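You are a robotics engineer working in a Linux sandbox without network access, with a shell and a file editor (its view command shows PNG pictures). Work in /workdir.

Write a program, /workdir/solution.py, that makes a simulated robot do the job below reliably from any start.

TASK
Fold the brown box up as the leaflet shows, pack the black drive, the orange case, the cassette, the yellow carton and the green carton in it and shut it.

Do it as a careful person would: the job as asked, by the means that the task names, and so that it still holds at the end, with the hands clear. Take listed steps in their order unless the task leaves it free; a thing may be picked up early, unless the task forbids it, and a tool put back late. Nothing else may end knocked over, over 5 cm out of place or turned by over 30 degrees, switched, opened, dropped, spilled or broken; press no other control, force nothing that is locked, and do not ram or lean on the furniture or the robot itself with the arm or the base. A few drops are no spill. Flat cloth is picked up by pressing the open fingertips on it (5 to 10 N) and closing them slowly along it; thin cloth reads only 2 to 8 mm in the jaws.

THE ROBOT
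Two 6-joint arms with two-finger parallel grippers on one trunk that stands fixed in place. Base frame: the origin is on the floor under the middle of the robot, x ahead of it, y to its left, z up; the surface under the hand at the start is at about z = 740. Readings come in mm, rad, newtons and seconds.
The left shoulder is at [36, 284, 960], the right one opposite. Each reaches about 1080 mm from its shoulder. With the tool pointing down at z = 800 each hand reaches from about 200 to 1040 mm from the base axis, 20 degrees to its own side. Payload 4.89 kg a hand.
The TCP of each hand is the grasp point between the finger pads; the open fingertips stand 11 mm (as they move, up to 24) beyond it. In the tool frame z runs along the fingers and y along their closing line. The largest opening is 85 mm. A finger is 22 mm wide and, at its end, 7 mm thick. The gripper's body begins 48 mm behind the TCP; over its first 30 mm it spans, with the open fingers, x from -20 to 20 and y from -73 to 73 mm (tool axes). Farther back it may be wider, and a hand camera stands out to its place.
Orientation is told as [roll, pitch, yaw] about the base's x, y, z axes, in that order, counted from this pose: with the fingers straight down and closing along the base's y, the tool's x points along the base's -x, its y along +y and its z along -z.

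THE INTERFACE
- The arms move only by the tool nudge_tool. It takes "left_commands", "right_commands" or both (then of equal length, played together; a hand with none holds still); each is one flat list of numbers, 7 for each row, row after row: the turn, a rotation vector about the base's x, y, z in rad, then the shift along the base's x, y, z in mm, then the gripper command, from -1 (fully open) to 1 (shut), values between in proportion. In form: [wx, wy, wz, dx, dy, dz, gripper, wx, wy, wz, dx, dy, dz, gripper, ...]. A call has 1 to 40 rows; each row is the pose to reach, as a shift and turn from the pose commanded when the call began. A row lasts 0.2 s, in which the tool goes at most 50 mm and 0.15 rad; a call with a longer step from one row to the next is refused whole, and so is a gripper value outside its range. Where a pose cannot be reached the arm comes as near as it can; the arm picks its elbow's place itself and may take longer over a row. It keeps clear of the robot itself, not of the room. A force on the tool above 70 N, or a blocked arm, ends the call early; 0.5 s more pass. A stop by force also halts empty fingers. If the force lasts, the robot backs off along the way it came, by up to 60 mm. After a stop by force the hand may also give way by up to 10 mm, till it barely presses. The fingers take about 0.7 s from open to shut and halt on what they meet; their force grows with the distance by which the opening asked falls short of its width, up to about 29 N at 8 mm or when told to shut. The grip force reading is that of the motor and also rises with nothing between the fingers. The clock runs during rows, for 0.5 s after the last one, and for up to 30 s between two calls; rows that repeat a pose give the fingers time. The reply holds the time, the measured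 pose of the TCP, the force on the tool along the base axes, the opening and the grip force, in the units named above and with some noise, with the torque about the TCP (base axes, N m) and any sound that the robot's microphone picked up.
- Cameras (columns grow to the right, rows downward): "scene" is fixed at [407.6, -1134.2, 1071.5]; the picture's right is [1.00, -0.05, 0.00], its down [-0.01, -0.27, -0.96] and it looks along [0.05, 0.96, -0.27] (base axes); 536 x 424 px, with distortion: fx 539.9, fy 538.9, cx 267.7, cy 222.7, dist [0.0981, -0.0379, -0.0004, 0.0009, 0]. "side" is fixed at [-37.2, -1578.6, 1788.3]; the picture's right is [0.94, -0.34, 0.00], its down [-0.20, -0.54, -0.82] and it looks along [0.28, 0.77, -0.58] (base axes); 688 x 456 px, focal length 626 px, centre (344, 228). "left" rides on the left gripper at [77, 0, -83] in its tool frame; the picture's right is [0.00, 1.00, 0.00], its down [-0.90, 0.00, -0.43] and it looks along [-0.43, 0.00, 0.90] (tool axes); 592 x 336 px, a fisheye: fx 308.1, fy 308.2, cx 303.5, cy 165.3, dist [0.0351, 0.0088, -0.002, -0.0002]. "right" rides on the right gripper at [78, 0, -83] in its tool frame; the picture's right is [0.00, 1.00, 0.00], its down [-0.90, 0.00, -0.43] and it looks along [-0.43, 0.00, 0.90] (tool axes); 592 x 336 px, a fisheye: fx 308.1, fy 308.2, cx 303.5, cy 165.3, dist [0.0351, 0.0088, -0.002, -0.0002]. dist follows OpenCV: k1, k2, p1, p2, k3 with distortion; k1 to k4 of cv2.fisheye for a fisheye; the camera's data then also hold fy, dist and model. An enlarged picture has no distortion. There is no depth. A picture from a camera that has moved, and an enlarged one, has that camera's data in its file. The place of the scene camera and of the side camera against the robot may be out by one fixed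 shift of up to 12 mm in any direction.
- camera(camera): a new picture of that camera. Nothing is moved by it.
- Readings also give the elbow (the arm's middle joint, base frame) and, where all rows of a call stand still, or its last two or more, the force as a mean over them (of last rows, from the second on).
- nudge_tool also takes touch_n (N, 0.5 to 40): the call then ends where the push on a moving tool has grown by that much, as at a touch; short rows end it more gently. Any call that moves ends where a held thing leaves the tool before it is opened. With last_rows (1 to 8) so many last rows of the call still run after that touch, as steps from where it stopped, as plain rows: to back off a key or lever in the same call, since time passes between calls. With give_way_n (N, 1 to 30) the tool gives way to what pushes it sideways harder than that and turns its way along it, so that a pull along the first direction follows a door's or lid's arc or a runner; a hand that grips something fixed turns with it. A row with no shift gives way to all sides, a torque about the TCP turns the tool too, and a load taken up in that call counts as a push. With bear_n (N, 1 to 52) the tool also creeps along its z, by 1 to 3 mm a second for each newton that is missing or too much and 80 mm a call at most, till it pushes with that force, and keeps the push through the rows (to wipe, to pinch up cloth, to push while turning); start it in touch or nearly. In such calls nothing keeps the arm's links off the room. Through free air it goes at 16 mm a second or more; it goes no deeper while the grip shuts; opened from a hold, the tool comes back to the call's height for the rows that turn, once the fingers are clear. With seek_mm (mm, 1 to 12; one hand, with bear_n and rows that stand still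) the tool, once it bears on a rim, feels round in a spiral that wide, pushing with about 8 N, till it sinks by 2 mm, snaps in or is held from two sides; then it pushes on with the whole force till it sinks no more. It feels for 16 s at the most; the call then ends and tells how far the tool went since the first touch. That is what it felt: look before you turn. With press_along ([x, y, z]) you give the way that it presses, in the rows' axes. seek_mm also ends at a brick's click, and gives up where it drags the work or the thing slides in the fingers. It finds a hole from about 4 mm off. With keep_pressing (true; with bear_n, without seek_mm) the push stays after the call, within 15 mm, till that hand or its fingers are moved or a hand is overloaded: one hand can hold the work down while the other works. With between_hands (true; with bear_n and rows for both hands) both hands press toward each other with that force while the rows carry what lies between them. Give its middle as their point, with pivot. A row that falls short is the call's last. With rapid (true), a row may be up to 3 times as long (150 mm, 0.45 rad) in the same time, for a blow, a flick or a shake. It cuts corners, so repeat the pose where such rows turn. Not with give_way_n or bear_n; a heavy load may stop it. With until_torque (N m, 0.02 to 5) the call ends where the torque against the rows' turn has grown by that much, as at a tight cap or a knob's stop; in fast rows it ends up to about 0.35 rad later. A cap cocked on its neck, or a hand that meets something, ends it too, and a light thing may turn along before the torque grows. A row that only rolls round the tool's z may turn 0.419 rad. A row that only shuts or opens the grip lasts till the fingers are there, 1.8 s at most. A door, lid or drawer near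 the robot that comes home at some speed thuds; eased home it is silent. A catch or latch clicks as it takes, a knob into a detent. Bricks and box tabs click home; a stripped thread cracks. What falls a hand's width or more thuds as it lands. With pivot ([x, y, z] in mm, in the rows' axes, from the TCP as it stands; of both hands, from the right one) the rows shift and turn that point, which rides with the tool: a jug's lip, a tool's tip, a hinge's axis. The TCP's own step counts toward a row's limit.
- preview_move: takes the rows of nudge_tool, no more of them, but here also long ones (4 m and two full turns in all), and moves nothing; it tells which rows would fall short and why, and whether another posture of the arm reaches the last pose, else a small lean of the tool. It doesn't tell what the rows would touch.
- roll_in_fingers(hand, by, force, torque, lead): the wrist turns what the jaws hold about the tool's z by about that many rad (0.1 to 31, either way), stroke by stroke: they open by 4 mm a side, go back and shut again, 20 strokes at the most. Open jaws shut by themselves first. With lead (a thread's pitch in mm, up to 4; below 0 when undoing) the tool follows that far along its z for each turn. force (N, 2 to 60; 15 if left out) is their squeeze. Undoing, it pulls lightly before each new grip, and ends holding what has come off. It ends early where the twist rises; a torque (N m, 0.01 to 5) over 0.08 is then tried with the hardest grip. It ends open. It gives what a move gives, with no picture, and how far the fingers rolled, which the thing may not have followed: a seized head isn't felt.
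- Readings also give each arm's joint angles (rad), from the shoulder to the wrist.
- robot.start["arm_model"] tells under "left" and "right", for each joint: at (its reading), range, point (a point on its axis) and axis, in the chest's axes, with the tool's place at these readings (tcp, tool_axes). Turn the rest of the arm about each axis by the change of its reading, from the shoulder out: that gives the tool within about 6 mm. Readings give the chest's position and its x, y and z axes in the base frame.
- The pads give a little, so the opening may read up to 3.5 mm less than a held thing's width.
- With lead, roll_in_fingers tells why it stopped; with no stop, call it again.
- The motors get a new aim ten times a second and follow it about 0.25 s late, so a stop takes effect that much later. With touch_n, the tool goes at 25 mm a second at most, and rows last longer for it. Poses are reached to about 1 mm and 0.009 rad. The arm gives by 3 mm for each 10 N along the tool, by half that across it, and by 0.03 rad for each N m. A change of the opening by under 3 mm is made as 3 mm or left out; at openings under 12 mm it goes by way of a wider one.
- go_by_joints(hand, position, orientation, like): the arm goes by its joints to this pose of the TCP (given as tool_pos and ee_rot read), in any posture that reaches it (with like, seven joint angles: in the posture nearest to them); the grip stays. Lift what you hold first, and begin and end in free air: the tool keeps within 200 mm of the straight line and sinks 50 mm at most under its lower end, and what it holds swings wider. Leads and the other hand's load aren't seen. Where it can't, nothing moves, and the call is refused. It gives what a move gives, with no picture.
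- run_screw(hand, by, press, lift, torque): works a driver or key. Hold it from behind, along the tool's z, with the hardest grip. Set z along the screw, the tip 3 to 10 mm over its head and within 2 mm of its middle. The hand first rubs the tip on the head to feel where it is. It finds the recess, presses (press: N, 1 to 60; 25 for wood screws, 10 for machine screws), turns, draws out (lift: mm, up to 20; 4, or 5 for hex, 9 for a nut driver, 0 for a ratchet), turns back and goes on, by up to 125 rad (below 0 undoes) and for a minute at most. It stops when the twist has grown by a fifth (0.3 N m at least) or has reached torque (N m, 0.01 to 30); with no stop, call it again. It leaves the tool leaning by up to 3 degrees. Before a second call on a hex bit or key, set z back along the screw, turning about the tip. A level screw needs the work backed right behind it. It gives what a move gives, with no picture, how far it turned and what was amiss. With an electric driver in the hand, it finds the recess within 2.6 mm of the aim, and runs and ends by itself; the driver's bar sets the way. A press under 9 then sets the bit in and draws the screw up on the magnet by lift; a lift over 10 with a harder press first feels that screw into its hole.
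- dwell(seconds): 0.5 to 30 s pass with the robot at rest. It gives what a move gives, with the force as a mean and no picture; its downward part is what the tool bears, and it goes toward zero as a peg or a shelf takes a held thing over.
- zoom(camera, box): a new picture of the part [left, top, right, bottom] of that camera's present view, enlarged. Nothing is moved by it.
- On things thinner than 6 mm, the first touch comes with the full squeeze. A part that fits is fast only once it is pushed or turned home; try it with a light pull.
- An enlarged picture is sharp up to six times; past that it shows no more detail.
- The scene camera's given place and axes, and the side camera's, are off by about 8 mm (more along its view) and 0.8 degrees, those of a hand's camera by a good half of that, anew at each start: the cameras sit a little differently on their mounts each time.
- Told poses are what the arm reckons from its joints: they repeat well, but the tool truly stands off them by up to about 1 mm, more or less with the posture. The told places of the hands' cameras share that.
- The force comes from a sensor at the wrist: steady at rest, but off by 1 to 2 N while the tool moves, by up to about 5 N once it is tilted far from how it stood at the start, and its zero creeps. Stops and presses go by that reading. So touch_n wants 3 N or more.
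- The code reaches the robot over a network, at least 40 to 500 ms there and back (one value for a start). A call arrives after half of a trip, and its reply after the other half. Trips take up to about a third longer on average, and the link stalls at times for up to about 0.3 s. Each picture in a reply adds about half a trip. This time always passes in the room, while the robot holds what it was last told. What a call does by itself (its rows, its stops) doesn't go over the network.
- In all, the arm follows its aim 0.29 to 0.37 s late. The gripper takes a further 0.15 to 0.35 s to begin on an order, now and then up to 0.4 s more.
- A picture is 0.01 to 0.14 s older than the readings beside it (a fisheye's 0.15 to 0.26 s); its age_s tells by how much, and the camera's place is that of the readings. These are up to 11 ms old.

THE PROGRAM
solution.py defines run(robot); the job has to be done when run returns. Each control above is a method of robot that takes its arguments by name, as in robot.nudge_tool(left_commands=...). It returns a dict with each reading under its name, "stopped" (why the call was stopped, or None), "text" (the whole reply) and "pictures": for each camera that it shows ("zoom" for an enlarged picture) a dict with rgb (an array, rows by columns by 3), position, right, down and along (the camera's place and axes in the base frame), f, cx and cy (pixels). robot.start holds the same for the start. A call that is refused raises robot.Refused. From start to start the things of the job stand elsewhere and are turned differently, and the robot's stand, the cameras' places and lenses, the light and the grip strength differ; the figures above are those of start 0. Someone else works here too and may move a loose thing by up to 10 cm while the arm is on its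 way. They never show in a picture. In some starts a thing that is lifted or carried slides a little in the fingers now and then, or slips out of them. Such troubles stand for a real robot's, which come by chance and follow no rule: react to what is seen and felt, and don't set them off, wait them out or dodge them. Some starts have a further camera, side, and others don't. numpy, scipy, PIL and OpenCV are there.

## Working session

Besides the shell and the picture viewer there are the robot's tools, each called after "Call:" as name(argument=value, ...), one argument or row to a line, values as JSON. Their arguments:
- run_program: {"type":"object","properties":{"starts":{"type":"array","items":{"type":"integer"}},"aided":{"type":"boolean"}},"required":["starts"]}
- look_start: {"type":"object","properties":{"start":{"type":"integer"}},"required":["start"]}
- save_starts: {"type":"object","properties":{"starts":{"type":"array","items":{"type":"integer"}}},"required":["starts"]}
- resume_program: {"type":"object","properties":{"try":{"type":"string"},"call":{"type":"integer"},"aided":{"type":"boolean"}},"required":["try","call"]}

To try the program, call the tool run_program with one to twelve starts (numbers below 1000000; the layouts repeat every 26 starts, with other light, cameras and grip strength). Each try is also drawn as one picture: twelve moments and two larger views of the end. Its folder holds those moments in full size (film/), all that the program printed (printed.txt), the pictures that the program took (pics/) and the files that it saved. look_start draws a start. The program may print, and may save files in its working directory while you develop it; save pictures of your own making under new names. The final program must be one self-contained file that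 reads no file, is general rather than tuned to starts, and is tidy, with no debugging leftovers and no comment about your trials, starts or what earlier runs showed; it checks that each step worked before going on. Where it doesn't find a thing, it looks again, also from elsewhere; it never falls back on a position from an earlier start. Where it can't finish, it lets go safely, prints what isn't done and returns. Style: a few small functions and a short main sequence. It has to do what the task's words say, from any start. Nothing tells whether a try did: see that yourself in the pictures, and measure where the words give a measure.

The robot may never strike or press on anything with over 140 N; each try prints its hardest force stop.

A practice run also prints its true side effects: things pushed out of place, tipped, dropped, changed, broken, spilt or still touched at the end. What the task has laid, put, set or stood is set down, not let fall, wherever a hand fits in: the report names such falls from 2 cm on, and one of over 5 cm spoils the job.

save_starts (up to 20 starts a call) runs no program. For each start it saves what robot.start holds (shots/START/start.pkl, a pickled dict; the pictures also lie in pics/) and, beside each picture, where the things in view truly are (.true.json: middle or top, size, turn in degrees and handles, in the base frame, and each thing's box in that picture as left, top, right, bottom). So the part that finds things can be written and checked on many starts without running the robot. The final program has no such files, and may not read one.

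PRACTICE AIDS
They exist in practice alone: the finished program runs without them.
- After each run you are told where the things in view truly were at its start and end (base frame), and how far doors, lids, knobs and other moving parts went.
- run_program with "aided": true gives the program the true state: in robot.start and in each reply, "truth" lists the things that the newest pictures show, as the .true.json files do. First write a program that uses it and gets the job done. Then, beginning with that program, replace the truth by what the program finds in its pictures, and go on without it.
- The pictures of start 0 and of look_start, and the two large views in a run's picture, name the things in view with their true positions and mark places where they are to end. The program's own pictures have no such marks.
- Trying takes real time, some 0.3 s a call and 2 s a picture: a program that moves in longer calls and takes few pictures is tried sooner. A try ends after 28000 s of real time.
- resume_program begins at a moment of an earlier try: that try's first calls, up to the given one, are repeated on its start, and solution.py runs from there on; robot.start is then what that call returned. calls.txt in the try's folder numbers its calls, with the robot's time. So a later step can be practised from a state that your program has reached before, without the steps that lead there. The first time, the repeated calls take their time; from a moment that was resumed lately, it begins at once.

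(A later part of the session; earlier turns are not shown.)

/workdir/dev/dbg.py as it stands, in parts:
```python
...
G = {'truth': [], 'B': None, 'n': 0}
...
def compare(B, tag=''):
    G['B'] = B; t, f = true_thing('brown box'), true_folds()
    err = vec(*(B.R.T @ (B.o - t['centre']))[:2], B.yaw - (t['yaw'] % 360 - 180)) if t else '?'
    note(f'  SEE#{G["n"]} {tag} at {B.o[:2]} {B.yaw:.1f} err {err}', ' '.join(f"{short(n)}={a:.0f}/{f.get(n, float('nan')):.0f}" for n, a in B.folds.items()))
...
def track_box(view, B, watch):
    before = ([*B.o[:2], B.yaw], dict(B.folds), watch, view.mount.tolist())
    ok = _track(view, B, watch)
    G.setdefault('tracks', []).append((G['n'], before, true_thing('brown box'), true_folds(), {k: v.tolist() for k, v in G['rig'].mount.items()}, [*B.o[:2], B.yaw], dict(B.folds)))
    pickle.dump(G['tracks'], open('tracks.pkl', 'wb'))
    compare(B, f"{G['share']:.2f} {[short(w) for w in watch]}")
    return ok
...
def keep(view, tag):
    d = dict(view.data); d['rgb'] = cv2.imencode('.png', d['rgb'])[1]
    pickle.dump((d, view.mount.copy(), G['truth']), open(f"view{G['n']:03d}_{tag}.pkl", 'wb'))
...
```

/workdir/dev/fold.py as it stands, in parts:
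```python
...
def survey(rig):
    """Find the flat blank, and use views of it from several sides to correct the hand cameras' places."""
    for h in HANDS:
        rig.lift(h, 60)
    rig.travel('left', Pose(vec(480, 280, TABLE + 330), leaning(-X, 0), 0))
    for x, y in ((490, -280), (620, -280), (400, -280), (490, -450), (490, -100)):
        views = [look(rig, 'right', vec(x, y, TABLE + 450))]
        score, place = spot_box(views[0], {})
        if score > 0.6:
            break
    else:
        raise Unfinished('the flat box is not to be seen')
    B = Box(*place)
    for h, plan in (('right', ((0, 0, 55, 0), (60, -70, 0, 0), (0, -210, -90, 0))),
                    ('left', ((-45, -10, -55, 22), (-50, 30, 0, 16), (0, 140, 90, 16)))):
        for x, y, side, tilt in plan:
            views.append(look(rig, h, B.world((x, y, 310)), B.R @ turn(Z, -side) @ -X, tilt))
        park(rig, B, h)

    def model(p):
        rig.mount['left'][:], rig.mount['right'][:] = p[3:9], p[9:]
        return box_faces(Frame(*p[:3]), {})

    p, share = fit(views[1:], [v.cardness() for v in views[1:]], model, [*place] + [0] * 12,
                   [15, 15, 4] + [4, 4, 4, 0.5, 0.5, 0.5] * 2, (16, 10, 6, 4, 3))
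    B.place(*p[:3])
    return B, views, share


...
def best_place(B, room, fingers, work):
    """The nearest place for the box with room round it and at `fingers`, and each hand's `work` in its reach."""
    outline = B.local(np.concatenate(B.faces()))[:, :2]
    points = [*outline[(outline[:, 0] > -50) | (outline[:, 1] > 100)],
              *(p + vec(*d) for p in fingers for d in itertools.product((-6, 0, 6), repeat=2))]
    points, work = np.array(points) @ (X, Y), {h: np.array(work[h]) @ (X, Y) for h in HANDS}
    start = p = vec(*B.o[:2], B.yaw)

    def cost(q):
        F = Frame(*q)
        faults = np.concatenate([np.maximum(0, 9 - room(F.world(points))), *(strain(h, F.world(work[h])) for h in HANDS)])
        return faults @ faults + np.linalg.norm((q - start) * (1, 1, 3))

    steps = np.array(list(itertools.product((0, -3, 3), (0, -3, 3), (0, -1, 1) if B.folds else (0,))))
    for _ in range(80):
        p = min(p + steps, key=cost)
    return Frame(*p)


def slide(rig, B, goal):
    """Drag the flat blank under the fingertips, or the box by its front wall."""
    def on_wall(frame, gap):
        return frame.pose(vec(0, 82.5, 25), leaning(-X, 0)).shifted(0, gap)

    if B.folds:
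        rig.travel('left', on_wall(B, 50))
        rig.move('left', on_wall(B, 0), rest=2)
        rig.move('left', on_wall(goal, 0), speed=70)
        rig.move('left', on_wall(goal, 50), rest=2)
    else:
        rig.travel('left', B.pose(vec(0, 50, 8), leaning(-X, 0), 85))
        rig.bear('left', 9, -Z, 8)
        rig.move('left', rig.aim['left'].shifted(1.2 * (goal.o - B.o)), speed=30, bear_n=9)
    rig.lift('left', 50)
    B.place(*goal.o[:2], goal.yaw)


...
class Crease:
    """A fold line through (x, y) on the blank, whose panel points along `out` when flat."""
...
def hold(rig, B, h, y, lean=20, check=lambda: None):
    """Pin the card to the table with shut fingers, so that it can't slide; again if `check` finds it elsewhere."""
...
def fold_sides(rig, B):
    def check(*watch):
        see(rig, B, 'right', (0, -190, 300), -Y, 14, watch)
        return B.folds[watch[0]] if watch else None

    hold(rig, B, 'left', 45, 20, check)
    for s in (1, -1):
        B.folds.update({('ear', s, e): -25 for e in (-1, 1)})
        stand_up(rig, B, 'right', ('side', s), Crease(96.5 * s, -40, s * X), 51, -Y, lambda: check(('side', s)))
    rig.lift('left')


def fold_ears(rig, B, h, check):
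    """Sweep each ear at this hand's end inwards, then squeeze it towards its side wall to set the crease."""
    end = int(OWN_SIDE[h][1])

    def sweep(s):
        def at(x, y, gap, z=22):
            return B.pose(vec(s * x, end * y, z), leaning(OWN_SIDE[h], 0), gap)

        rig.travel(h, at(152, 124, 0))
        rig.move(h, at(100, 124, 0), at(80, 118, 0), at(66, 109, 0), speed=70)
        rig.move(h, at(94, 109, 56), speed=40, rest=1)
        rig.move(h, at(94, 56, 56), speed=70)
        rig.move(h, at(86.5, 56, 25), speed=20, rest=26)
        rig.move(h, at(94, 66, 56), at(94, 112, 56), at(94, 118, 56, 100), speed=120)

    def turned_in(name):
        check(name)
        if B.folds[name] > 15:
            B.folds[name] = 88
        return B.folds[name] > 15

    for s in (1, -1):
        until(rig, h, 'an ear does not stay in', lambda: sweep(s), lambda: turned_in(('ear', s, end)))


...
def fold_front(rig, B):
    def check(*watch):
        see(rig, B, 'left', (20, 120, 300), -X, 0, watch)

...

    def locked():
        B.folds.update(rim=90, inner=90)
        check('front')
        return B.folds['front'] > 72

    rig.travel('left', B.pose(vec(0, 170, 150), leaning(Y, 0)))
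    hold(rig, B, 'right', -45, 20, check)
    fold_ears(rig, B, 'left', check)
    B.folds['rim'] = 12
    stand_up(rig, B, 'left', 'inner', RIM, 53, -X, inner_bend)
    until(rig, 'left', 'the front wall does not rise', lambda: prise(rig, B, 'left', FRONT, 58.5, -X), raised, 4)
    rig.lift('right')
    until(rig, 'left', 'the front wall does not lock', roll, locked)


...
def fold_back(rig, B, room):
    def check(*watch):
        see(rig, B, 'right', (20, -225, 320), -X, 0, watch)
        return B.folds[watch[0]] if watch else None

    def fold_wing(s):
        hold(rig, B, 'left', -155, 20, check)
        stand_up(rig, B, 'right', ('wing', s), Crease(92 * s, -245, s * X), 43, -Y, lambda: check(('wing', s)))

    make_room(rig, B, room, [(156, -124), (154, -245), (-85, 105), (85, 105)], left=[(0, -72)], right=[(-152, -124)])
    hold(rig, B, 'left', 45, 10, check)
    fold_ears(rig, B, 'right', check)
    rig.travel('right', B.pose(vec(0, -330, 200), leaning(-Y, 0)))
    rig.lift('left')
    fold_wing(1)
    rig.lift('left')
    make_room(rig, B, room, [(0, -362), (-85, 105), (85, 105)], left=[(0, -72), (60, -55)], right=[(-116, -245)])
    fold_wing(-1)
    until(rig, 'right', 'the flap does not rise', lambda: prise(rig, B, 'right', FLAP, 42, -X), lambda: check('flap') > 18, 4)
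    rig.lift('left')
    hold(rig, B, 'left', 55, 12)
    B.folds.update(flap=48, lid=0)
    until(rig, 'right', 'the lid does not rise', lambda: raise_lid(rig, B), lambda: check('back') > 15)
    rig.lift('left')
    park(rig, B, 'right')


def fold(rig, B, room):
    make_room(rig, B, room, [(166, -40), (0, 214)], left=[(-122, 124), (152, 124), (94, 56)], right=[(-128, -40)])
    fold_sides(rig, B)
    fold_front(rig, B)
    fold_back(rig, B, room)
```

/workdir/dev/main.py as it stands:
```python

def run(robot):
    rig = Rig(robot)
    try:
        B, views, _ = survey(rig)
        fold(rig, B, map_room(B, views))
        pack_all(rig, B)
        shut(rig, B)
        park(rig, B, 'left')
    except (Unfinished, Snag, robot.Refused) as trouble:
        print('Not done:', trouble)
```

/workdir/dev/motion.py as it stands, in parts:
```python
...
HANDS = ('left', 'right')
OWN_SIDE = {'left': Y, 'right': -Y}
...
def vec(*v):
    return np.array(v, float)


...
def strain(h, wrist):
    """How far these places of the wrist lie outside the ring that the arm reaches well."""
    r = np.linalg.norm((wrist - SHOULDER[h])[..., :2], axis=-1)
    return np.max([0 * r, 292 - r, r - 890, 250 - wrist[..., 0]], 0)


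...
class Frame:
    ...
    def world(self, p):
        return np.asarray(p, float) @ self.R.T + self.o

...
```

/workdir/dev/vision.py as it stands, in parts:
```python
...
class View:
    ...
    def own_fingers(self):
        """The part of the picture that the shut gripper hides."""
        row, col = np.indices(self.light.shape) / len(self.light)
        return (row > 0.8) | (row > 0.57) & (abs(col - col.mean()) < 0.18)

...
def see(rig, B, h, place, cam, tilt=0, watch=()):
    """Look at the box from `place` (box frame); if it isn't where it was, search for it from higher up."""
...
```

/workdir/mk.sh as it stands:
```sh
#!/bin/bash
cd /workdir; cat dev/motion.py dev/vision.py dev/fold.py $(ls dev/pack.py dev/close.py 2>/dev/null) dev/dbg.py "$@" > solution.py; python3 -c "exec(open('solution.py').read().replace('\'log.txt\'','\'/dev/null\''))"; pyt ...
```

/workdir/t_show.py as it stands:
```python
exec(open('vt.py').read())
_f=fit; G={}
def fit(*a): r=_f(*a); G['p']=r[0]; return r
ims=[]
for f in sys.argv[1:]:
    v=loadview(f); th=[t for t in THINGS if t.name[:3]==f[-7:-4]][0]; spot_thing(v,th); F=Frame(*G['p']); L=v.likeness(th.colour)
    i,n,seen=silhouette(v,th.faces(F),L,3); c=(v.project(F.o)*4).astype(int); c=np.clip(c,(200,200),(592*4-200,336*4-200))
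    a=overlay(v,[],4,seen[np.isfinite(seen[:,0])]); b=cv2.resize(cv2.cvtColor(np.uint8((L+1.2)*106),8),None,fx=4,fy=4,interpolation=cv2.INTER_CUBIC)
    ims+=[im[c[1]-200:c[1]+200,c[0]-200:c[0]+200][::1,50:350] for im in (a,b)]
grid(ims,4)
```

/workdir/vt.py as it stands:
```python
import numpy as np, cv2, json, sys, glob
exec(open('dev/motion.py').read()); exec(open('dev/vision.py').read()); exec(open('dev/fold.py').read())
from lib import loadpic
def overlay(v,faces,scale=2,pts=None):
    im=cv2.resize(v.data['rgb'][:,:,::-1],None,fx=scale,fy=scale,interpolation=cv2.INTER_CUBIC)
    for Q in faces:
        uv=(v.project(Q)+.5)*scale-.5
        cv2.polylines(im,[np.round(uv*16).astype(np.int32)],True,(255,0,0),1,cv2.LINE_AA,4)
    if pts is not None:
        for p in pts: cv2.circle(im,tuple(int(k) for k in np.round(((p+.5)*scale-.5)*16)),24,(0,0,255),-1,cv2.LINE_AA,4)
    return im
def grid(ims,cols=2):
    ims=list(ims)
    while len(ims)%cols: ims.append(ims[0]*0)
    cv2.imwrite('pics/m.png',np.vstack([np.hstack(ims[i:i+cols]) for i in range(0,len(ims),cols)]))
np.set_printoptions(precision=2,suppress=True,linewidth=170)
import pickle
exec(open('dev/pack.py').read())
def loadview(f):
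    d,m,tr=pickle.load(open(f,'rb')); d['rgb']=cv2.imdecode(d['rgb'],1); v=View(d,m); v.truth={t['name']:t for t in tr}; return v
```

View /workdir/pics/m.png

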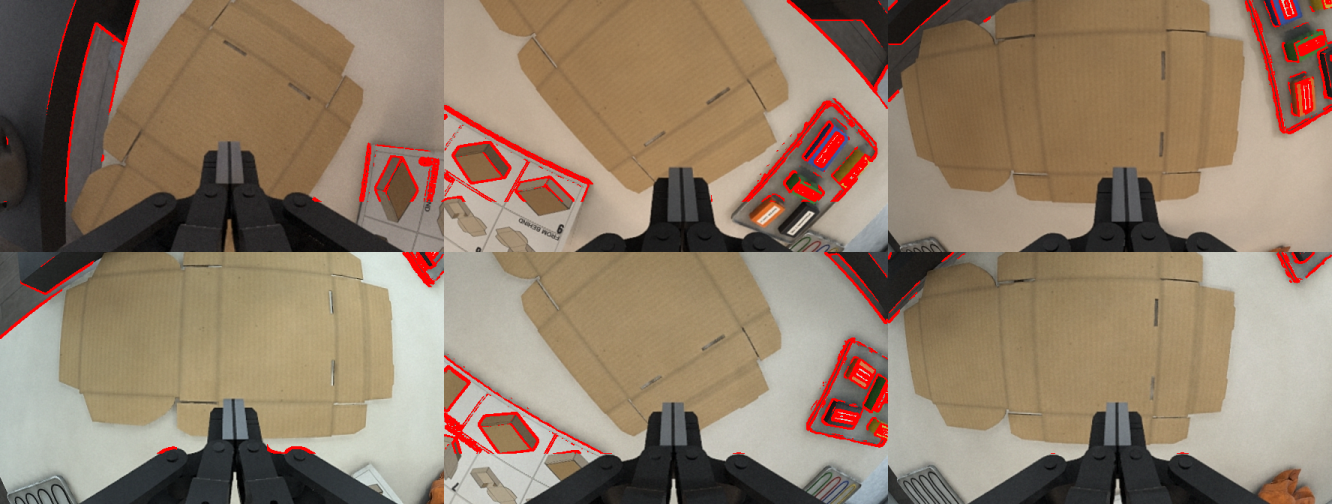

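```bash
cd /workdir && python3 - <<'E'
s=open('dev/vision.py').read()
s=s.replace("(row > 0.8) | (row > 0.57) & (abs(col - col.mean()) < 0.18)","(row > 0.73) | (row > 0.53) & (abs(col - col.mean()) < 0.22)")
open('dev/vision.py','w').write(s)
s=open('dev/fold.py').read()
s=s.replace("(-50, 30, 0, 16)","(-70, 70, 0, 20)")
a=s.index("    start = p = vec(*B.o[:2], B.yaw)"); b=s.index("def slide(")
s=s[:a]+'''    start = vec(*B.o[:2], B.yaw)

    def cost(p):
        F = Frame(*p)
        crowding = 2 * np.maximum(0, 9 - room(F.world(points)))
        faults = np.concatenate([crowding, *(strain(h, F.world(work[h])) for h in HANDS)])
        return faults @ faults + np.linalg.norm((p - start) * (1, 1, 3))

    def descend(p):
        for _ in range(60):
            p = min(p + steps, key=cost)
        return p

    steps = np.array(list(itertools.product((0, -3, 3), (0, -3, 3), (0, -1, 1) if B.folds else (0,))))
    return Frame(*min(descend(start), descend(start + (0, 70 if B.folds else 0, 0)), key=cost))


'''+s[b:]
s=s.replace("def fold_ears(rig, B, h, check):","def fold_ears(rig, B, h):")
s=s.replace("        check(name)\n        if B.folds[name] > 15:","        see(rig, B, h, (0, end * 190, 300), OWN_SIDE[h], 14, [name])\n        if B.folds[name] > 15:")
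s=s.replace("fold_ears(rig, B, 'left', check)","fold_ears(rig, B, 'left')").replace("fold_ears(rig, B, 'right', check)","fold_ears(rig, B, 'right')")
s=s.replace("see(rig, B, 'left', (20, 120, 300), -X, 0, watch)","see(rig, B, 'left', (0, 120, 300), -X, 8, watch)")
s=s.replace("left=[(0, -72)], right=[(-152, -124)])","left=[(0, -72)], right=[(-152, -124), (0, -310)])")
s=s.replace("left=[(0, -72), (60, -55)], right=[(-116, -245)])","left=[(0, -72), (60, -55)], right=[(-116, -245), (-20, -380)])")
s=s.replace("left=[(-122, 124)","left=[(-130, 124)")
open('dev/fold.py','w').write(s)
E
time python3 dry.py
```

```text
0  [437,-273,-23 o10 f29 s0] [497,-228,-30 o28 f48 s0] [521,-204,-13 o9 f33 s0] {}
1 (no map) [431,-177,-8 o99 f99 s0] [467,-152,-9 o99 f99 s0] [479,-151,-3 o99 f99 s0] {}
2  [415,-126,-20 o15 f17 s0] [433,-120,-15 o50 f25 s0] [463,-107,-1 o14 f101 s1] {}
3 (no map) [439,-144,3 o99 f99 s0] [454,-137,4 o99 f99 s0] [454,-137,4 o99 f99 s0] {}
4  [400,-155,10 o11 f18 s0] [424,-104,-8 o52 f16 s1] [445,-95,3 o27 f74 s0] {}
5 (no map) [468,-206,-1 o99 f99 s0] [486,-200,1 o99 f99 s0] [486,-200,1 o99 f99 s0] {}
6  [463,-257,-34 o25 f79 s0] [502,-238,-31 o62 f85 s0] [538,-232,-18 o114 f87 s0] {}
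7 (no map) [567,-146,-5 o99 f99 s0] [567,-146,-5 o99 f99 s0] [567,-146,-5 o99 f99 s0] {}
8  [599,-161,9 o15 f18 s0] [599,-161,11 o6 f5 s0] [599,-161,11 o47 f69 s0] {}
9 (no map) [457,-200,20 o99 f99 s0] [457,-200,20 o99 f99 s0] [457,-200,20 o99 f99 s0] {}
10  [411,-207,-10 o18 f17 s0] [462,-162,-21 o74 f50 s0] [495,-159,-7 o53 f61 s0] {}
11 (no map) [533,-100,-7 o99 f99 s0] [533,-100,-7 o99 f99 s0] [533,-100,-7 o99 f99 s0] {}
12 (no map) [451,-257,-4 o99 f99 s0] [490,-250,5 o99 f99 s1] [490,-250,5 o99 f99 s0] {}
13 (no map) [522,-194,2 o99 f99 s0] [522,-194,2 o99 f99 s0] [522,-194,2 o99 f99 s0] {}
14 (no map) [461,-249,-6 o99 f99 s0] [497,-243,1 o99 f99 s0] [497,-243,1 o99 f99 s0] {}
15 (no map) [449,-247,8 o99 f99 s0] [470,-247,14 o99 f99 s0] [470,-247,14 o99 f99 s0] {}
16  [411,-184,12 o27 f32 s3] [453,-136,3 o28 f18 s1] [453,-136,3 o65 f93 s0] {}
17  [441,-282,19 o8 f21 s13] [498,-243,0 o34 f15 s1] [498,-243,0 o74 f79 s0] {'push_over:r:near': 3}
18 (no map) [513,-125,-22 o99 f99 s0] [513,-125,-22 o99 f99 s0] [522,-122,-19 o99 f99 s0] {}
19  [412,-233,-8 o17 f13 s17] [457,-155,-20 o47 f17 s0] [496,-143,-8 o9 f19 s1] {'prise/travel:r:near': 0, 'prise:r:near': -1, 'push_over:r:near': -2}
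20 (no map) [459,-237,-1 o99 f99 s0] [489,-230,4 o99 f99 s1] [489,-230,4 o99 f99 s0] {}
21 (no map) [539,-125,-19 o99 f99 s0] [539,-125,-19 o99 f99 s0] [539,-125,-19 o99 f99 s0] {}
22  [419,-161,-16 o18 f45 s0] [443,-136,-17 o100 f69 s1] [470,-121,-2 o53 f82 s1] {}
23 (no map) [418,-195,6 o99 f99 s1] [457,-180,14 o99 f99 s0] [457,-180,14 o99 f99 s0] {}
24  [403,-224,-25 o33 f111 s0] [475,-185,-24 o55 f68 s1] [508,-182,-10 o41 f79 s0] {}
25  [588,-209,18 o7 f48 s0] [579,-211,14 o19 f15 s0] [579,-211,14 o49 f73 s3] {}
real	0m23.662s
user	0m23.400s
sys	0m0.489s
```

View /workdir/pics/m.png

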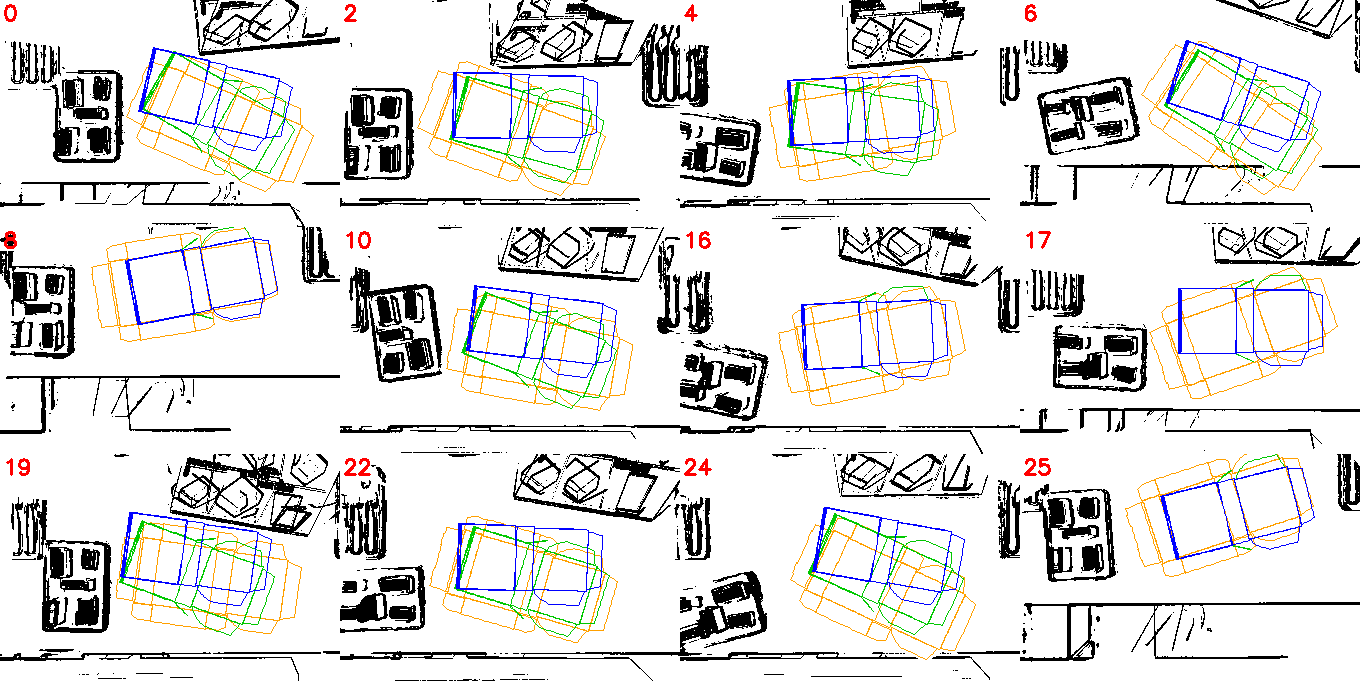

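```bash
cd /workdir && python3 - <<'E'
s=open('dev/fold.py').read()
s=s.replace("hold(rig, B, 'left', 45, 20, check)","hold(rig, B, 'left', 60, 20, check)").replace("Crease(96.5 * s, -40, s * X)","Crease(96.5 * s, -15, s * X)")
s=s.replace("[(166, -40), (0, 214)]","[(166, -15), (0, 214)]").replace("right=[(-128, -40)]","right=[(-128, -15)]")
open('dev/fold.py','w').write(s)
s=open('dev/dbg.py').read()
s=s.replace("    compare(B, f\"{G['share']:.2f}","    keep(view, 'box')\n    compare(B, f\"{G['share']:.2f}")
open('dev/dbg.py','w').write(s)
E
python3 dry.py 17 19 0 | cut -c1-250; ./mk.sh dev/main.py
```

```text
17  [441,-282,19 o8 f21 s15] [498,-243,0 o34 f15 s1] [498,-243,0 o74 f79 s0] {'prise/travel:r:near': 4, 'prise:r:near': 3, 'push_over:r:near': 1}
19  [409,-236,-8 o21 f16 s3] [457,-155,-20 o47 f17 s0] [496,-143,-8 o9 f19 s1] {}
0  [416,-279,-23 o14 f38 s0] [494,-221,-29 o35 f40 s0] [521,-203,-13 o10 f32 s0] {}
```

Call:
run_program(
  starts=[19,0,25,6],
  aided=true,
)

```text
start 19: the program ran to its end; ended at 710 s after 325 calls; force stops 0; side effects: none; picture: runs/029_start19/film.png
truly, at the start (base frame, mm): brown box middle [391.0, -257.0, 741.0], turned 172.0 degrees; black drive middle [453.0, 126.0, 752.0], turned -89.0 degrees; brown box inside top [391.0, -259.0, 743.0], turned 172.0 degrees; orange case middle [462.0, 44.0, 752.0], turned -97.0 degrees; cassette middle [313.0, 52.0, 752.0], turned -90.0 degrees; yellow carton middle [315.0, 135.0, 757.0], turned -96.0 degrees; green carton middle [389.0, 68.0, 757.0], turned 0.0 degrees; box leaflet middle [664.0, -414.0, 873.0], turned -100.0 degrees; green audio lead middle [561.0, 224.0, 746.0]; green audio plug middle [641.0, 210.0, 751.0], turned 90.0 degrees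; red audio lead middle [561.0, 268.0, 746.0]; red audio plug middle [641.0, 254.0, 751.0], turned 90.0 degrees; green audio plug middle [691.0, 234.0, 751.0], turned 90.0 degrees; rushes tray middle [384.0, 88.0, 745.0], turned -92.0 degrees; audio lead tray middle [600.0, 288.0, 745.0], turned -90.0 degrees; blue audio lead middle [561.0, 312.0, 746.0]
truly, at the end (base frame, mm): brown box middle [493.0, -140.0, 741.0], turned 173.0 degrees; black drive middle [450.0, -121.0, 751.0], turned -97.0 degrees; brown box inside top [492.0, -141.0, 743.0], turned 173.0 degrees; orange case middle [452.0, -181.0, 751.0], turned 173.0 degrees; cassette middle [535.0, -147.0, 751.0], turned -96.0 degrees; yellow carton middle [521.0, -195.0, 756.0], turned -96.0 degrees; green carton middle [533.0, -93.0, 756.0], turned -96.0 degrees; brown box lid middle [492.0, -147.0, 792.0], turned to 92.6 degrees (shut 90.0, open 0.0); brown box right lid wing middle [401.0, -133.0, 773.0], turned to 90.5 degrees (shut 90.0, open 0.0); brown box wall top middle [502.0, -57.0, 793.0], turned to 87.3 degrees (shut 90.0, open 0.0); brown box right side middle [397.0, -128.0, 767.0], turned to 89.6 degrees (shut 90.0, open 0.0); brown box right front ear middle [436.0, -49.0, 767.0], turned to 89.6 degrees (shut 90.0, open 0.0); brown box lid flap middle [501.0, -65.0, 771.0], turned to 86.9 degrees (shut 90.0, open 0.0); brown box inner wall middle [502.0, -60.0, 768.0], turned to 92.1 degrees (shut 90.0, open 0.0); brown box front wall middle [503.0, -53.0, 767.0], turned to 89.5 degrees (shut 90.0, open 0.0); brown box right back ear middle [415.0, -214.0, 767.0], turned to 89.4 degrees (shut 90.0, open 0.0)
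truly, parts that move: brown box left side turns from 90 (shut) to 0 (open) degrees: 0 at the start, 0 to 154.1 on the way, 89.6 at the end; brown box left front ear turns from 90 (shut) to 0 (open) degrees: -0 at the start, -55.8 to 151.3 on the way, 89.6 at the end; brown box left back ear turns from 90 (shut) to 0 (open) degrees: 0 at the start, -55.8 to 150.7 on the way, 89.4 at the end; brown box back wall turns from 90 (shut) to 0 (open) degrees: -0 at the start, -1.2 to 90.5 on the way, 87.5 at the end; brown box front wall turns from 90 (shut) to 0 (open) degrees: -0 at the start, -0.1 to 90.5 on the way, 89.5 at the end; brown box right side turns from 90 (shut) to 0 (open) degrees: 0 at the start, 0 to 154.9 on the way, 89.6 at the end; brown box right back ear turns from 90 (shut) to 0 (open) degrees: 0 at the start, -58.7 to 149.3 on the way, 89.4 at the end; brown box wall top turns from 90 (shut) to 0 (open) degrees: -0 at the start, -0 to 94.8 on the way, 87.3 at the end
Not done: the lid does not stay shut

start 0: the program ran to its end; ended at 691 s after 317 calls; force stops 0; side effects: none; picture: runs/029_start0/film.png
truly, at the start (base frame, mm): brown box middle [410.0, -282.0, 741.0], turned 157.0 degrees; black drive middle [498.0, 90.0, 752.0], turned -87.0 degrees; brown box inside top [409.0, -284.0, 743.0], turned 157.0 degrees; orange case middle [510.0, 8.0, 752.0], turned -95.0 degrees; cassette middle [360.0, 12.0, 752.0], turned -88.0 degrees; yellow carton middle [360.0, 95.0, 757.0], turned -94.0 degrees; green carton middle [436.0, 30.0, 757.0], turned 2.0 degrees; box leaflet middle [735.0, -479.0, 873.0], turned -84.0 degrees; green audio plug middle [691.0, 160.0, 751.0], turned 90.0 degrees; red audio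 plug middle [691.0, 204.0, 751.0], turned 90.0 degrees; green audio plug middle [741.0, 184.0, 751.0], turned 90.0 degrees; blue audio plug middle [691.0, 248.0, 751.0], turned 90.0 degrees; red audio plug middle [741.0, 228.0, 751.0], turned 90.0 degrees; green audio lead middle [611.0, 174.0, 746.0]; audio lead tray middle [650.0, 238.0, 745.0], turned -90.0 degrees; red audio lead middle [611.0, 218.0, 746.0]
truly, at the end (base frame, mm): brown box middle [523.0, -206.0, 741.0], turned 167.0 degrees; black drive middle [482.0, -183.0, 751.0], turned -103.0 degrees; brown box inside top [522.0, -208.0, 743.0], turned 167.0 degrees; orange case middle [477.0, -242.0, 751.0], turned 167.0 degrees; cassette middle [565.0, -216.0, 751.0], turned -103.0 degrees; yellow carton middle [544.0, -265.0, 756.0], turned -103.0 degrees; green carton middle [568.0, -163.0, 756.0], turned -103.0 degrees; green audio lead middle [611.0, 174.0, 746.0]; green audio plug middle [691.0, 160.0, 751.0], turned 90.0 degrees; red audio lead middle [611.0, 218.0, 746.0]; red audio plug middle [691.0, 204.0, 751.0], turned 90.0 degrees; audio lead tray middle [650.0, 238.0, 745.0], turned -90.0 degrees; blue audio lead middle [611.0, 262.0, 746.0]; green audio plug middle [741.0, 184.0, 751.0], turned 90.0 degrees; blue audio plug middle [691.0, 248.0, 751.0], turned 90.0 degrees; red audio plug middle [741.0, 228.0, 751.0], turned 90.0 degrees
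truly, parts that move: brown box left side turns from 90 (shut) to 0 (open) degrees: 0 at the start, 0 to 156.1 on the way, 89.6 at the end; brown box left front ear turns from 90 (shut) to 0 (open) degrees: -0 at the start, -62.4 to 150.4 on the way, 89.6 at the end; brown box front wall turns from 90 (shut) to 0 (open) degrees: -0 at the start, -0.1 to 90.5 on the way, 89.5 at the end; brown box wall top turns from 90 (shut) to 0 (open) degrees: -0 at the start, -0 to 94.8 on the way, 87.4 at the end; brown box back wall turns from 90 (shut) to 0 (open) degrees: -0 at the start, -1.2 to 90.5 on the way, 87.5 at the end; brown box left back ear turns from 90 (shut) to 0 (open) degrees: 0 at the start, -62.4 to 150.6 on the way, 89.4 at the end; brown box right side turns from 90 (shut) to 0 (open) degrees: 0 at the start, 0 to 152.3 on the way, 89.5 at the end; brown box right back ear turns from 90 (shut) to 0 (open) degrees: 0 at the start, -49.5 to 151.5 on the way, 89.4 at the end

start 25: the program ran to its end; ended at 698 s after 303 calls; force stops 0; side effects: none; picture: runs/029_start25/film.png
truly, at the start (base frame, mm): brown box middle [588.0, -209.0, 741.0], turned -162.0 degrees; black drive middle [604.0, 184.0, 752.0], turned -83.0 degrees; brown box inside top [589.0, -211.0, 743.0], turned -162.0 degrees; orange case middle [621.0, 103.0, 752.0], turned -91.0 degrees; cassette middle [471.0, 97.0, 752.0], turned -84.0 degrees; yellow carton middle [466.0, 180.0, 757.0], turned -90.0 degrees; green carton middle [546.0, 120.0, 757.0], turned 6.0 degrees; green audio lead middle [711.0, 275.0, 746.0]; brown box back wall middle [622.0, -316.0, 741.0], turned to -0.0 degrees (shut 90.0, open 0.0); rushes tray middle [539.0,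 139.0, 745.0], turned -86.0 degrees; red audio lead middle [711.0, 319.0, 746.0]; brown box left back ear middle [738.0, -279.0, 741.0], turned to 0.0 degrees (shut 90.0, open 0.0); blue audio lead middle [711.0, 363.0, 746.0]; brown box lid middle [655.0, -418.0, 741.0], turned to 0.0 degrees (shut 90.0, open 0.0); green audio plug middle [791.0, 260.0, 751.0], turned 90.0 degrees; audio lead tray middle [750.0, 338.0, 745.0], turned -90.0 degrees
truly, at the end (base frame, mm): brown box middle [592.0, -201.0, 741.0], turned -163.0 degrees; black drive middle [546.0, -203.0, 751.0], turned -73.0 degrees; brown box inside top [593.0, -203.0, 743.0], turned -163.0 degrees; orange case middle [571.0, -258.0, 751.0], turned -163.0 degrees; cassette middle [635.0, -191.0, 751.0], turned -73.0 degrees; yellow carton middle [641.0, -242.0, 756.0], turned -72.0 degrees; green carton middle [609.0, -143.0, 756.0], turned -73.0 degrees; brown box lid middle [594.0, -208.0, 792.0], turned to 92.5 degrees (shut 90.0, open 0.0); brown box right lid wing middle [505.0, -232.0, 773.0], turned to 89.5 degrees (shut 90.0, open 0.0); brown box wall top middle [567.0, -122.0, 793.0], turned to 89.7 degrees (shut 90.0, open 0.0); brown box right side middle [500.0, -230.0, 767.0], turned to 89.6 degrees (shut 90.0, open 0.0); brown box right front ear middle [503.0, -142.0, 767.0], turned to 89.6 degrees (shut 90.0, open 0.0); brown box lid flap middle [570.0, -129.0, 771.0], turned to 86.3 degrees (shut 90.0, open 0.0); brown box inner wall middle [569.0, -125.0, 767.0], turned to 90.3 degrees (shut 90.0, open 0.0); brown box front wall middle [567.0, -119.0, 767.0], turned to 89.5 degrees (shut 90.0, open 0.0); brown box right back ear middle [552.0, -301.0, 767.0], turned to 89.4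 degrees (shut 90.0, open 0.0)
truly, parts that move: brown box back wall turns from 90 (shut) to 0 (open) degrees: -0 at the start, -1.5 to 90.5 on the way, 87.5 at the end; brown box left back ear turns from 90 (shut) to 0 (open) degrees: 0 at the start, -51.6 to 150.2 on the way, 89.4 at the end; brown box lid turns from 90 (shut) to 0 (open) degrees: 0 at the start, -0.6 to 92.5 on the way, 92.5 at the end; brown box left side turns from 90 (shut) to 0 (open) degrees: 0 at the start, 0 to 152.9 on the way, 89.6 at the end; brown box left lid wing turns from 90 (shut) to 0 (open) degrees: 0 at the start, 0 to 157.8 on the way, 90.9 at the end; brown box right back ear turns from 90 (shut) to 0 (open) degrees: 0 at the start, -59.8 to 149.4 on the way, 89.4 at the end; brown box right side turns from 90 (shut) to 0 (open) degrees: 0 at the start, 0 to 155.2 on the way, 89.6 at the end; brown box right front ear turns from 90 (shut) to 0 (open) degrees: -0 at the start, -59.8 to 154.3 on the way, 89.6 at the end
Not done: the lid does not stay shut

start 6: the program ran to its end; ended at 830 s after 344 calls; force stops 0; side effects: none; picture: runs/029_start6/film.png
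truly, at the start (base frame, mm): brown box middle [517.0, -314.0, 741.0], turned 146.0 degrees; black drive middle [379.0, 166.0, 752.0], turned 15.0 degrees; brown box inside top [516.0, -316.0, 743.0], turned 146.0 degrees; orange case middle [457.0, 195.0, 752.0], turned 7.0 degrees; cassette middle [484.0, 47.0, 752.0], turned 14.0 degrees; yellow carton middle [402.0, 30.0, 757.0], turned 8.0 degrees; green carton middle [450.0, 118.0, 757.0], turned 104.0 degrees; box leaflet middle [825.0, -438.0, 873.0], turned -109.0 degrees; brown box left side middle [619.0, -382.0, 741.0], turned to 0.0 degrees (shut 90.0, open 0.0); brown box left front ear middle [681.0, -288.0, 741.0], turned to -0.0 degrees (shut 90.0, open 0.0); brown box left back ear middle [557.0, -475.0, 741.0], turned to 0.0 degrees (shut 90.0, open 0.0); brown box front wall middle [579.0, -221.0, 741.0], turned to -0.0 degrees (shut 90.0, open 0.0); green audio lead middle [661.0, 224.0, 746.0]; brown box wall top middle [595.0, -196.0, 741.0], turned to -0.0 degrees (shut 90.0, open 0.0); red audio lead middle [661.0, 268.0, 746.0]; blue audio lead middle [661.0, 312.0, 746.0]
truly, at the end (base frame, mm): brown box middle [568.0, -238.0, 741.0], turned 164.0 degrees; black drive middle [530.0, -213.0, 751.0], turned 73.0 degrees; brown box inside top [568.0, -239.0, 743.0], turned 164.0 degrees; orange case middle [520.0, -273.0, 751.0], turned -16.0 degrees; cassette middle [610.0, -254.0, 751.0], turned 74.0 degrees; yellow carton middle [587.0, -299.0, 756.0], turned -106.0 degrees; green carton middle [616.0, -199.0, 756.0], turned 73.0 degrees; brown box lid flap middle [539.0, -337.0, 952.0], turned to 64.3 degrees (shut 90.0, open 0.0); brown box lid middle [534.0, -355.0, 861.0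], turned to 41.7 degrees (shut 90.0, open 0.0); brown box right lid wing middle [451.0, -310.0, 864.0], turned to 88.6 degrees (shut 90.0, open 0.0); brown box left lid wing middle [628.0, -362.0, 864.0], turned to 90.1 degrees (shut 90.0, open 0.0); brown box wall top middle [592.0, -158.0, 793.0], turned to 88.1 degrees (shut 90.0, open 0.0); brown box inner wall middle [591.0, -161.0, 768.0], turned to 91.1 degrees (shut 90.0, open 0.0); brown box front wall middle [593.0, -154.0, 767.0], turned to 89.4 degrees (shut 90.0, open 0.0); brown box right front ear middle [527.0, -139.0, 767.0], turned to 89.6 degrees (shut 90.0, open 0.0); brown box left front ear middle [657.0, -177.0, 767.0], turned to 89.6 degrees (shut 90.0, open 0.0)
truly, parts that move: brown box left side turns from 90 (shut) to 0 (open) degrees: 0 at the start, 0 to 152.5 on the way, 89.6 at the end; brown box left front ear turns from 90 (shut) to 0 (open) degrees: -0 at the start, -50.3 to 150.7 on the way, 89.6 at the end; brown box left back ear turns from 90 (shut) to 0 (open) degrees: 0 at the start, -50.2 to 151.6 on the way, 90 at the end; brown box front wall turns from 90 (shut) to 0 (open) degrees: -0 at the start, -0.1 to 90.5 on the way, 89.4 at the end; brown box wall top turns from 90 (shut) to 0 (open) degrees: -0 at the start, -0 to 95 on the way, 88.1 at the end; brown box back wall turns from 90 (shut) to 0 (open) degrees: -0 at the start, -1.6 to 90.5 on the way, 83.9 at the end; brown box inner wall turns from 90 (shut) to 0 (open) degrees: -0 at the start, -0 to 154.7 on the way, 91.1 at the end; brown box left lid wing turns from 90 (shut) to 0 (open) degrees: 0 at the start, 0 to 158.1 on the way, 90.1 at the end
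Not done: out of reach
```

```bash
cd /workdir; ls; wc -l dev/*.py; ls runs | tail -8; cat mk.sh
```

```text
dev
dry.py
lib.py
mk.sh
mont.py
old
pics
plot_lay.py
runs
shots
show.sh
solution.py
start0
t1.py
t2.py
t_false.py
t_item.py
t_item2.py
t_map.py
t_show.py
tab.py
vt.py
   74 dev/close.py
   86 dev/dbg.py
  335 dev/fold.py
    9 dev/m_flat.py
   19 dev/m_map.py
   11 dev/main.py
    9 dev/main_fold.py
  155 dev/motion.py
  116 dev/pack.py
  231 dev/vision.py
 1045 total
028_start25
028_start4
028_start6
028_start8
029_start0
029_start19
029_start25
029_start6
#!/bin/bash
cd /workdir; cat dev/motion.py dev/vision.py dev/fold.py $(ls dev/pack.py dev/close.py 2>/dev/null) dev/dbg.py "$@" > solution.py; python3 -c "exec(open('solution.py').read().replace('\'log.txt\'','\'/dev/null\''))"; python3 -m pyflakes solution.py 2>/dev/null
```

```bash
cd /workdir; cat dev/motion.py
```

```text
"""Fold a mailer box from its flat blank, pack five things in it and shut it.

Lengths are in mm and angles in degrees. The box's frame has its origin on the table under the middle of the
base, y towards the front wall (the left hand's side) and x away from the robot.
"""
import itertools
import re

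import cv2
import numpy as np
from scipy.spatial.transform import Rotation as Rot

X, Y, Z = np.eye(3)
HANDS = ('left', 'right')
OWN_SIDE = {'left': Y, 'right': -Y}
SHOULDER = {h: 60 * X + 420 * OWN_SIDE[h] for h in HANDS}
TABLE = 740.0


class Snag(Exception):
    """A move ran into something."""


class Unfinished(Exception):
    """A step has failed for good."""


# ---------------------------------------------------------------- poses and moves

def vec(*v):
    return np.array(v, float)


def unit(v):
    return v / np.linalg.norm(v)


def turn(axis, deg):
    return cv2.Rodrigues(np.radians(deg) * axis)[0]


def axes(along, cam):
    """Tool axes with the fingers pointing `along` and the camera on the side `cam`."""
    z = unit(along)
    x = unit(cam - z * (cam @ z))
    return np.column_stack([x, np.cross(z, x), z])


def leaning(cam, deg):
    """Tool axes with the fingers down and the wrist leaning towards the camera's side."""
    return axes(-Z - cam * np.tan(np.radians(deg)), cam)


def tip_len(gap):
    """How far the fingertips stand beyond the TCP at this opening."""
    return np.sqrt(57.5 ** 2 - (gap / 2 - 5.5) ** 2) - 33.0


def strain(h, wrist):
    """How far these places of the wrist lie outside the ring that the arm reaches well."""
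    r = np.linalg.norm((wrist - SHOULDER[h])[..., :2], axis=-1)
    return np.max([0 * r, 292 - r, r - 890, 250 - wrist[..., 0]], 0)


class Pose:
    def __init__(self, p, R, gap):
        self.p, self.R, self.gap = np.array(p, float), R, gap

    def shifted(self, d, gap=None):
        return Pose(self.p + d, self.R, self.gap if gap is None else gap)

    def above(self, z):
        return self.shifted(Z * max(0, z - self.p[2]))

    def steps_to(self, goal, speed):
        spin = Rot.from_matrix(goal.R @ self.R.T).as_rotvec()
        n = int(max(np.linalg.norm(goal.p - self.p) / (0.2 * speed), np.linalg.norm(spin) / min(0.145, speed * 0.0015))) + 1
        return [Pose(self.p + s * (goal.p - self.p), Rot.from_rotvec(s * spin).as_matrix() @ self.R,
                     self.gap + s * (goal.gap - self.gap)) for s in np.arange(1, n + 1) / n]

    def row_from(self, start):
        return [*Rot.from_matrix(self.R @ start.R.T).as_rotvec(), *(self.p - start.p), np.clip(1 - self.gap / 42.5, -1, 1)]


class Frame:
    def __init__(self, x, y, yaw, z=TABLE):
        self.place(x, y, yaw, z)

    def place(self, x, y, yaw, z=TABLE):
        self.o, self.yaw, self.R = vec(x, y, z), yaw, turn(Z, yaw)

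    def world(self, p):
        return np.asarray(p, float) @ self.R.T + self.o

    def local(self, p):
        return (p - self.o) @ self.R

    def pose(self, p, R, gap=0.0, at=(0, 0, 0)):
        """The pose that puts the point `at` (tool axes, from the middle of the fingertips) at p."""
        return Pose(self.world(p - R @ (vec(*at) + Z * tip_len(gap))), self.R @ R, gap)


class Rig:
    """The robot, with the pose last asked of each hand and the correction to each hand camera's place."""

    def __init__(self, robot):
        self.robot, self.now = robot, robot.dwell(seconds=0.5)
        self.aim = {h: self.measured(h) for h in HANDS}
        self.mount = {h: np.zeros(6) for h in HANDS}

    def measured(self, h):
        R = Rot.from_euler('xyz', self.now[h + '_ee_rot']).as_matrix() @ np.diag([-1.0, 1.0, -1.0])
        return Pose(self.now[h + '_tool_pos'], R, min(85.0, self.now[h + '_finger_gap']))

    def force(self, h):
        return np.array(self.now.get(h + '_mean force', self.now[h + '_contact_force']))

    def resync(self, h):
        self.aim[h] = self.measured(h).shifted(0, self.aim[h].gap)

    def move(self, h, *path, speed=240, rest=0, **options):
        """Follow the path as nearly as the arm can, then stand for `rest` rows; True if it ended at a touch."""
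        rows = [self.aim[h]]
        for goal in path:
            rows += rows[-1].steps_to(goal, speed)
        rows = rows[1:] + rows[-1:] * rest
        for _ in range(12):
            commands = [float(v) for q in rows[:40] for v in q.row_from(self.aim[h])]
            self.now = self.robot.nudge_tool(**{h + '_commands': commands}, **options)
            stop = self.now['stopped']
            cut = re.search(r'(stopped in|arm can:) row (\d+)', f"{stop} {self.now['text']}")
            played = int(cut[2]) if cut else 40
            self.aim[h], rows = rows[:played][-1], rows[played:]
            if cut or 'bear_n' in options:
                self.resync(h)
            if stop and 'held thing' not in stop:
                if 'touch_n' in options:
                    return True
                raise Snag(stop)
            if not rows:
                return False
            rows = self.aim[h].steps_to(rows[0], speed) + rows[1:]
        raise Snag('out of reach')

    def travel(self, h, goal, *path, clear=140, **options):
        """Go to the goal by way of free air above the things on the table, then follow the path."""
        self.move(h, self.aim[h].above(TABLE + clear), goal.above(TABLE + clear), goal, *path, **options)

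    def lift(self, h, by=40):
        self.move(h, self.aim[h].shifted(Z * by), rest=1)
        self.resync(h)

    def bear(self, h, force, way, rest, **options):
        self.move(h, rest=rest + 1, bear_n=force, press_along=way.tolist(), **options)
```

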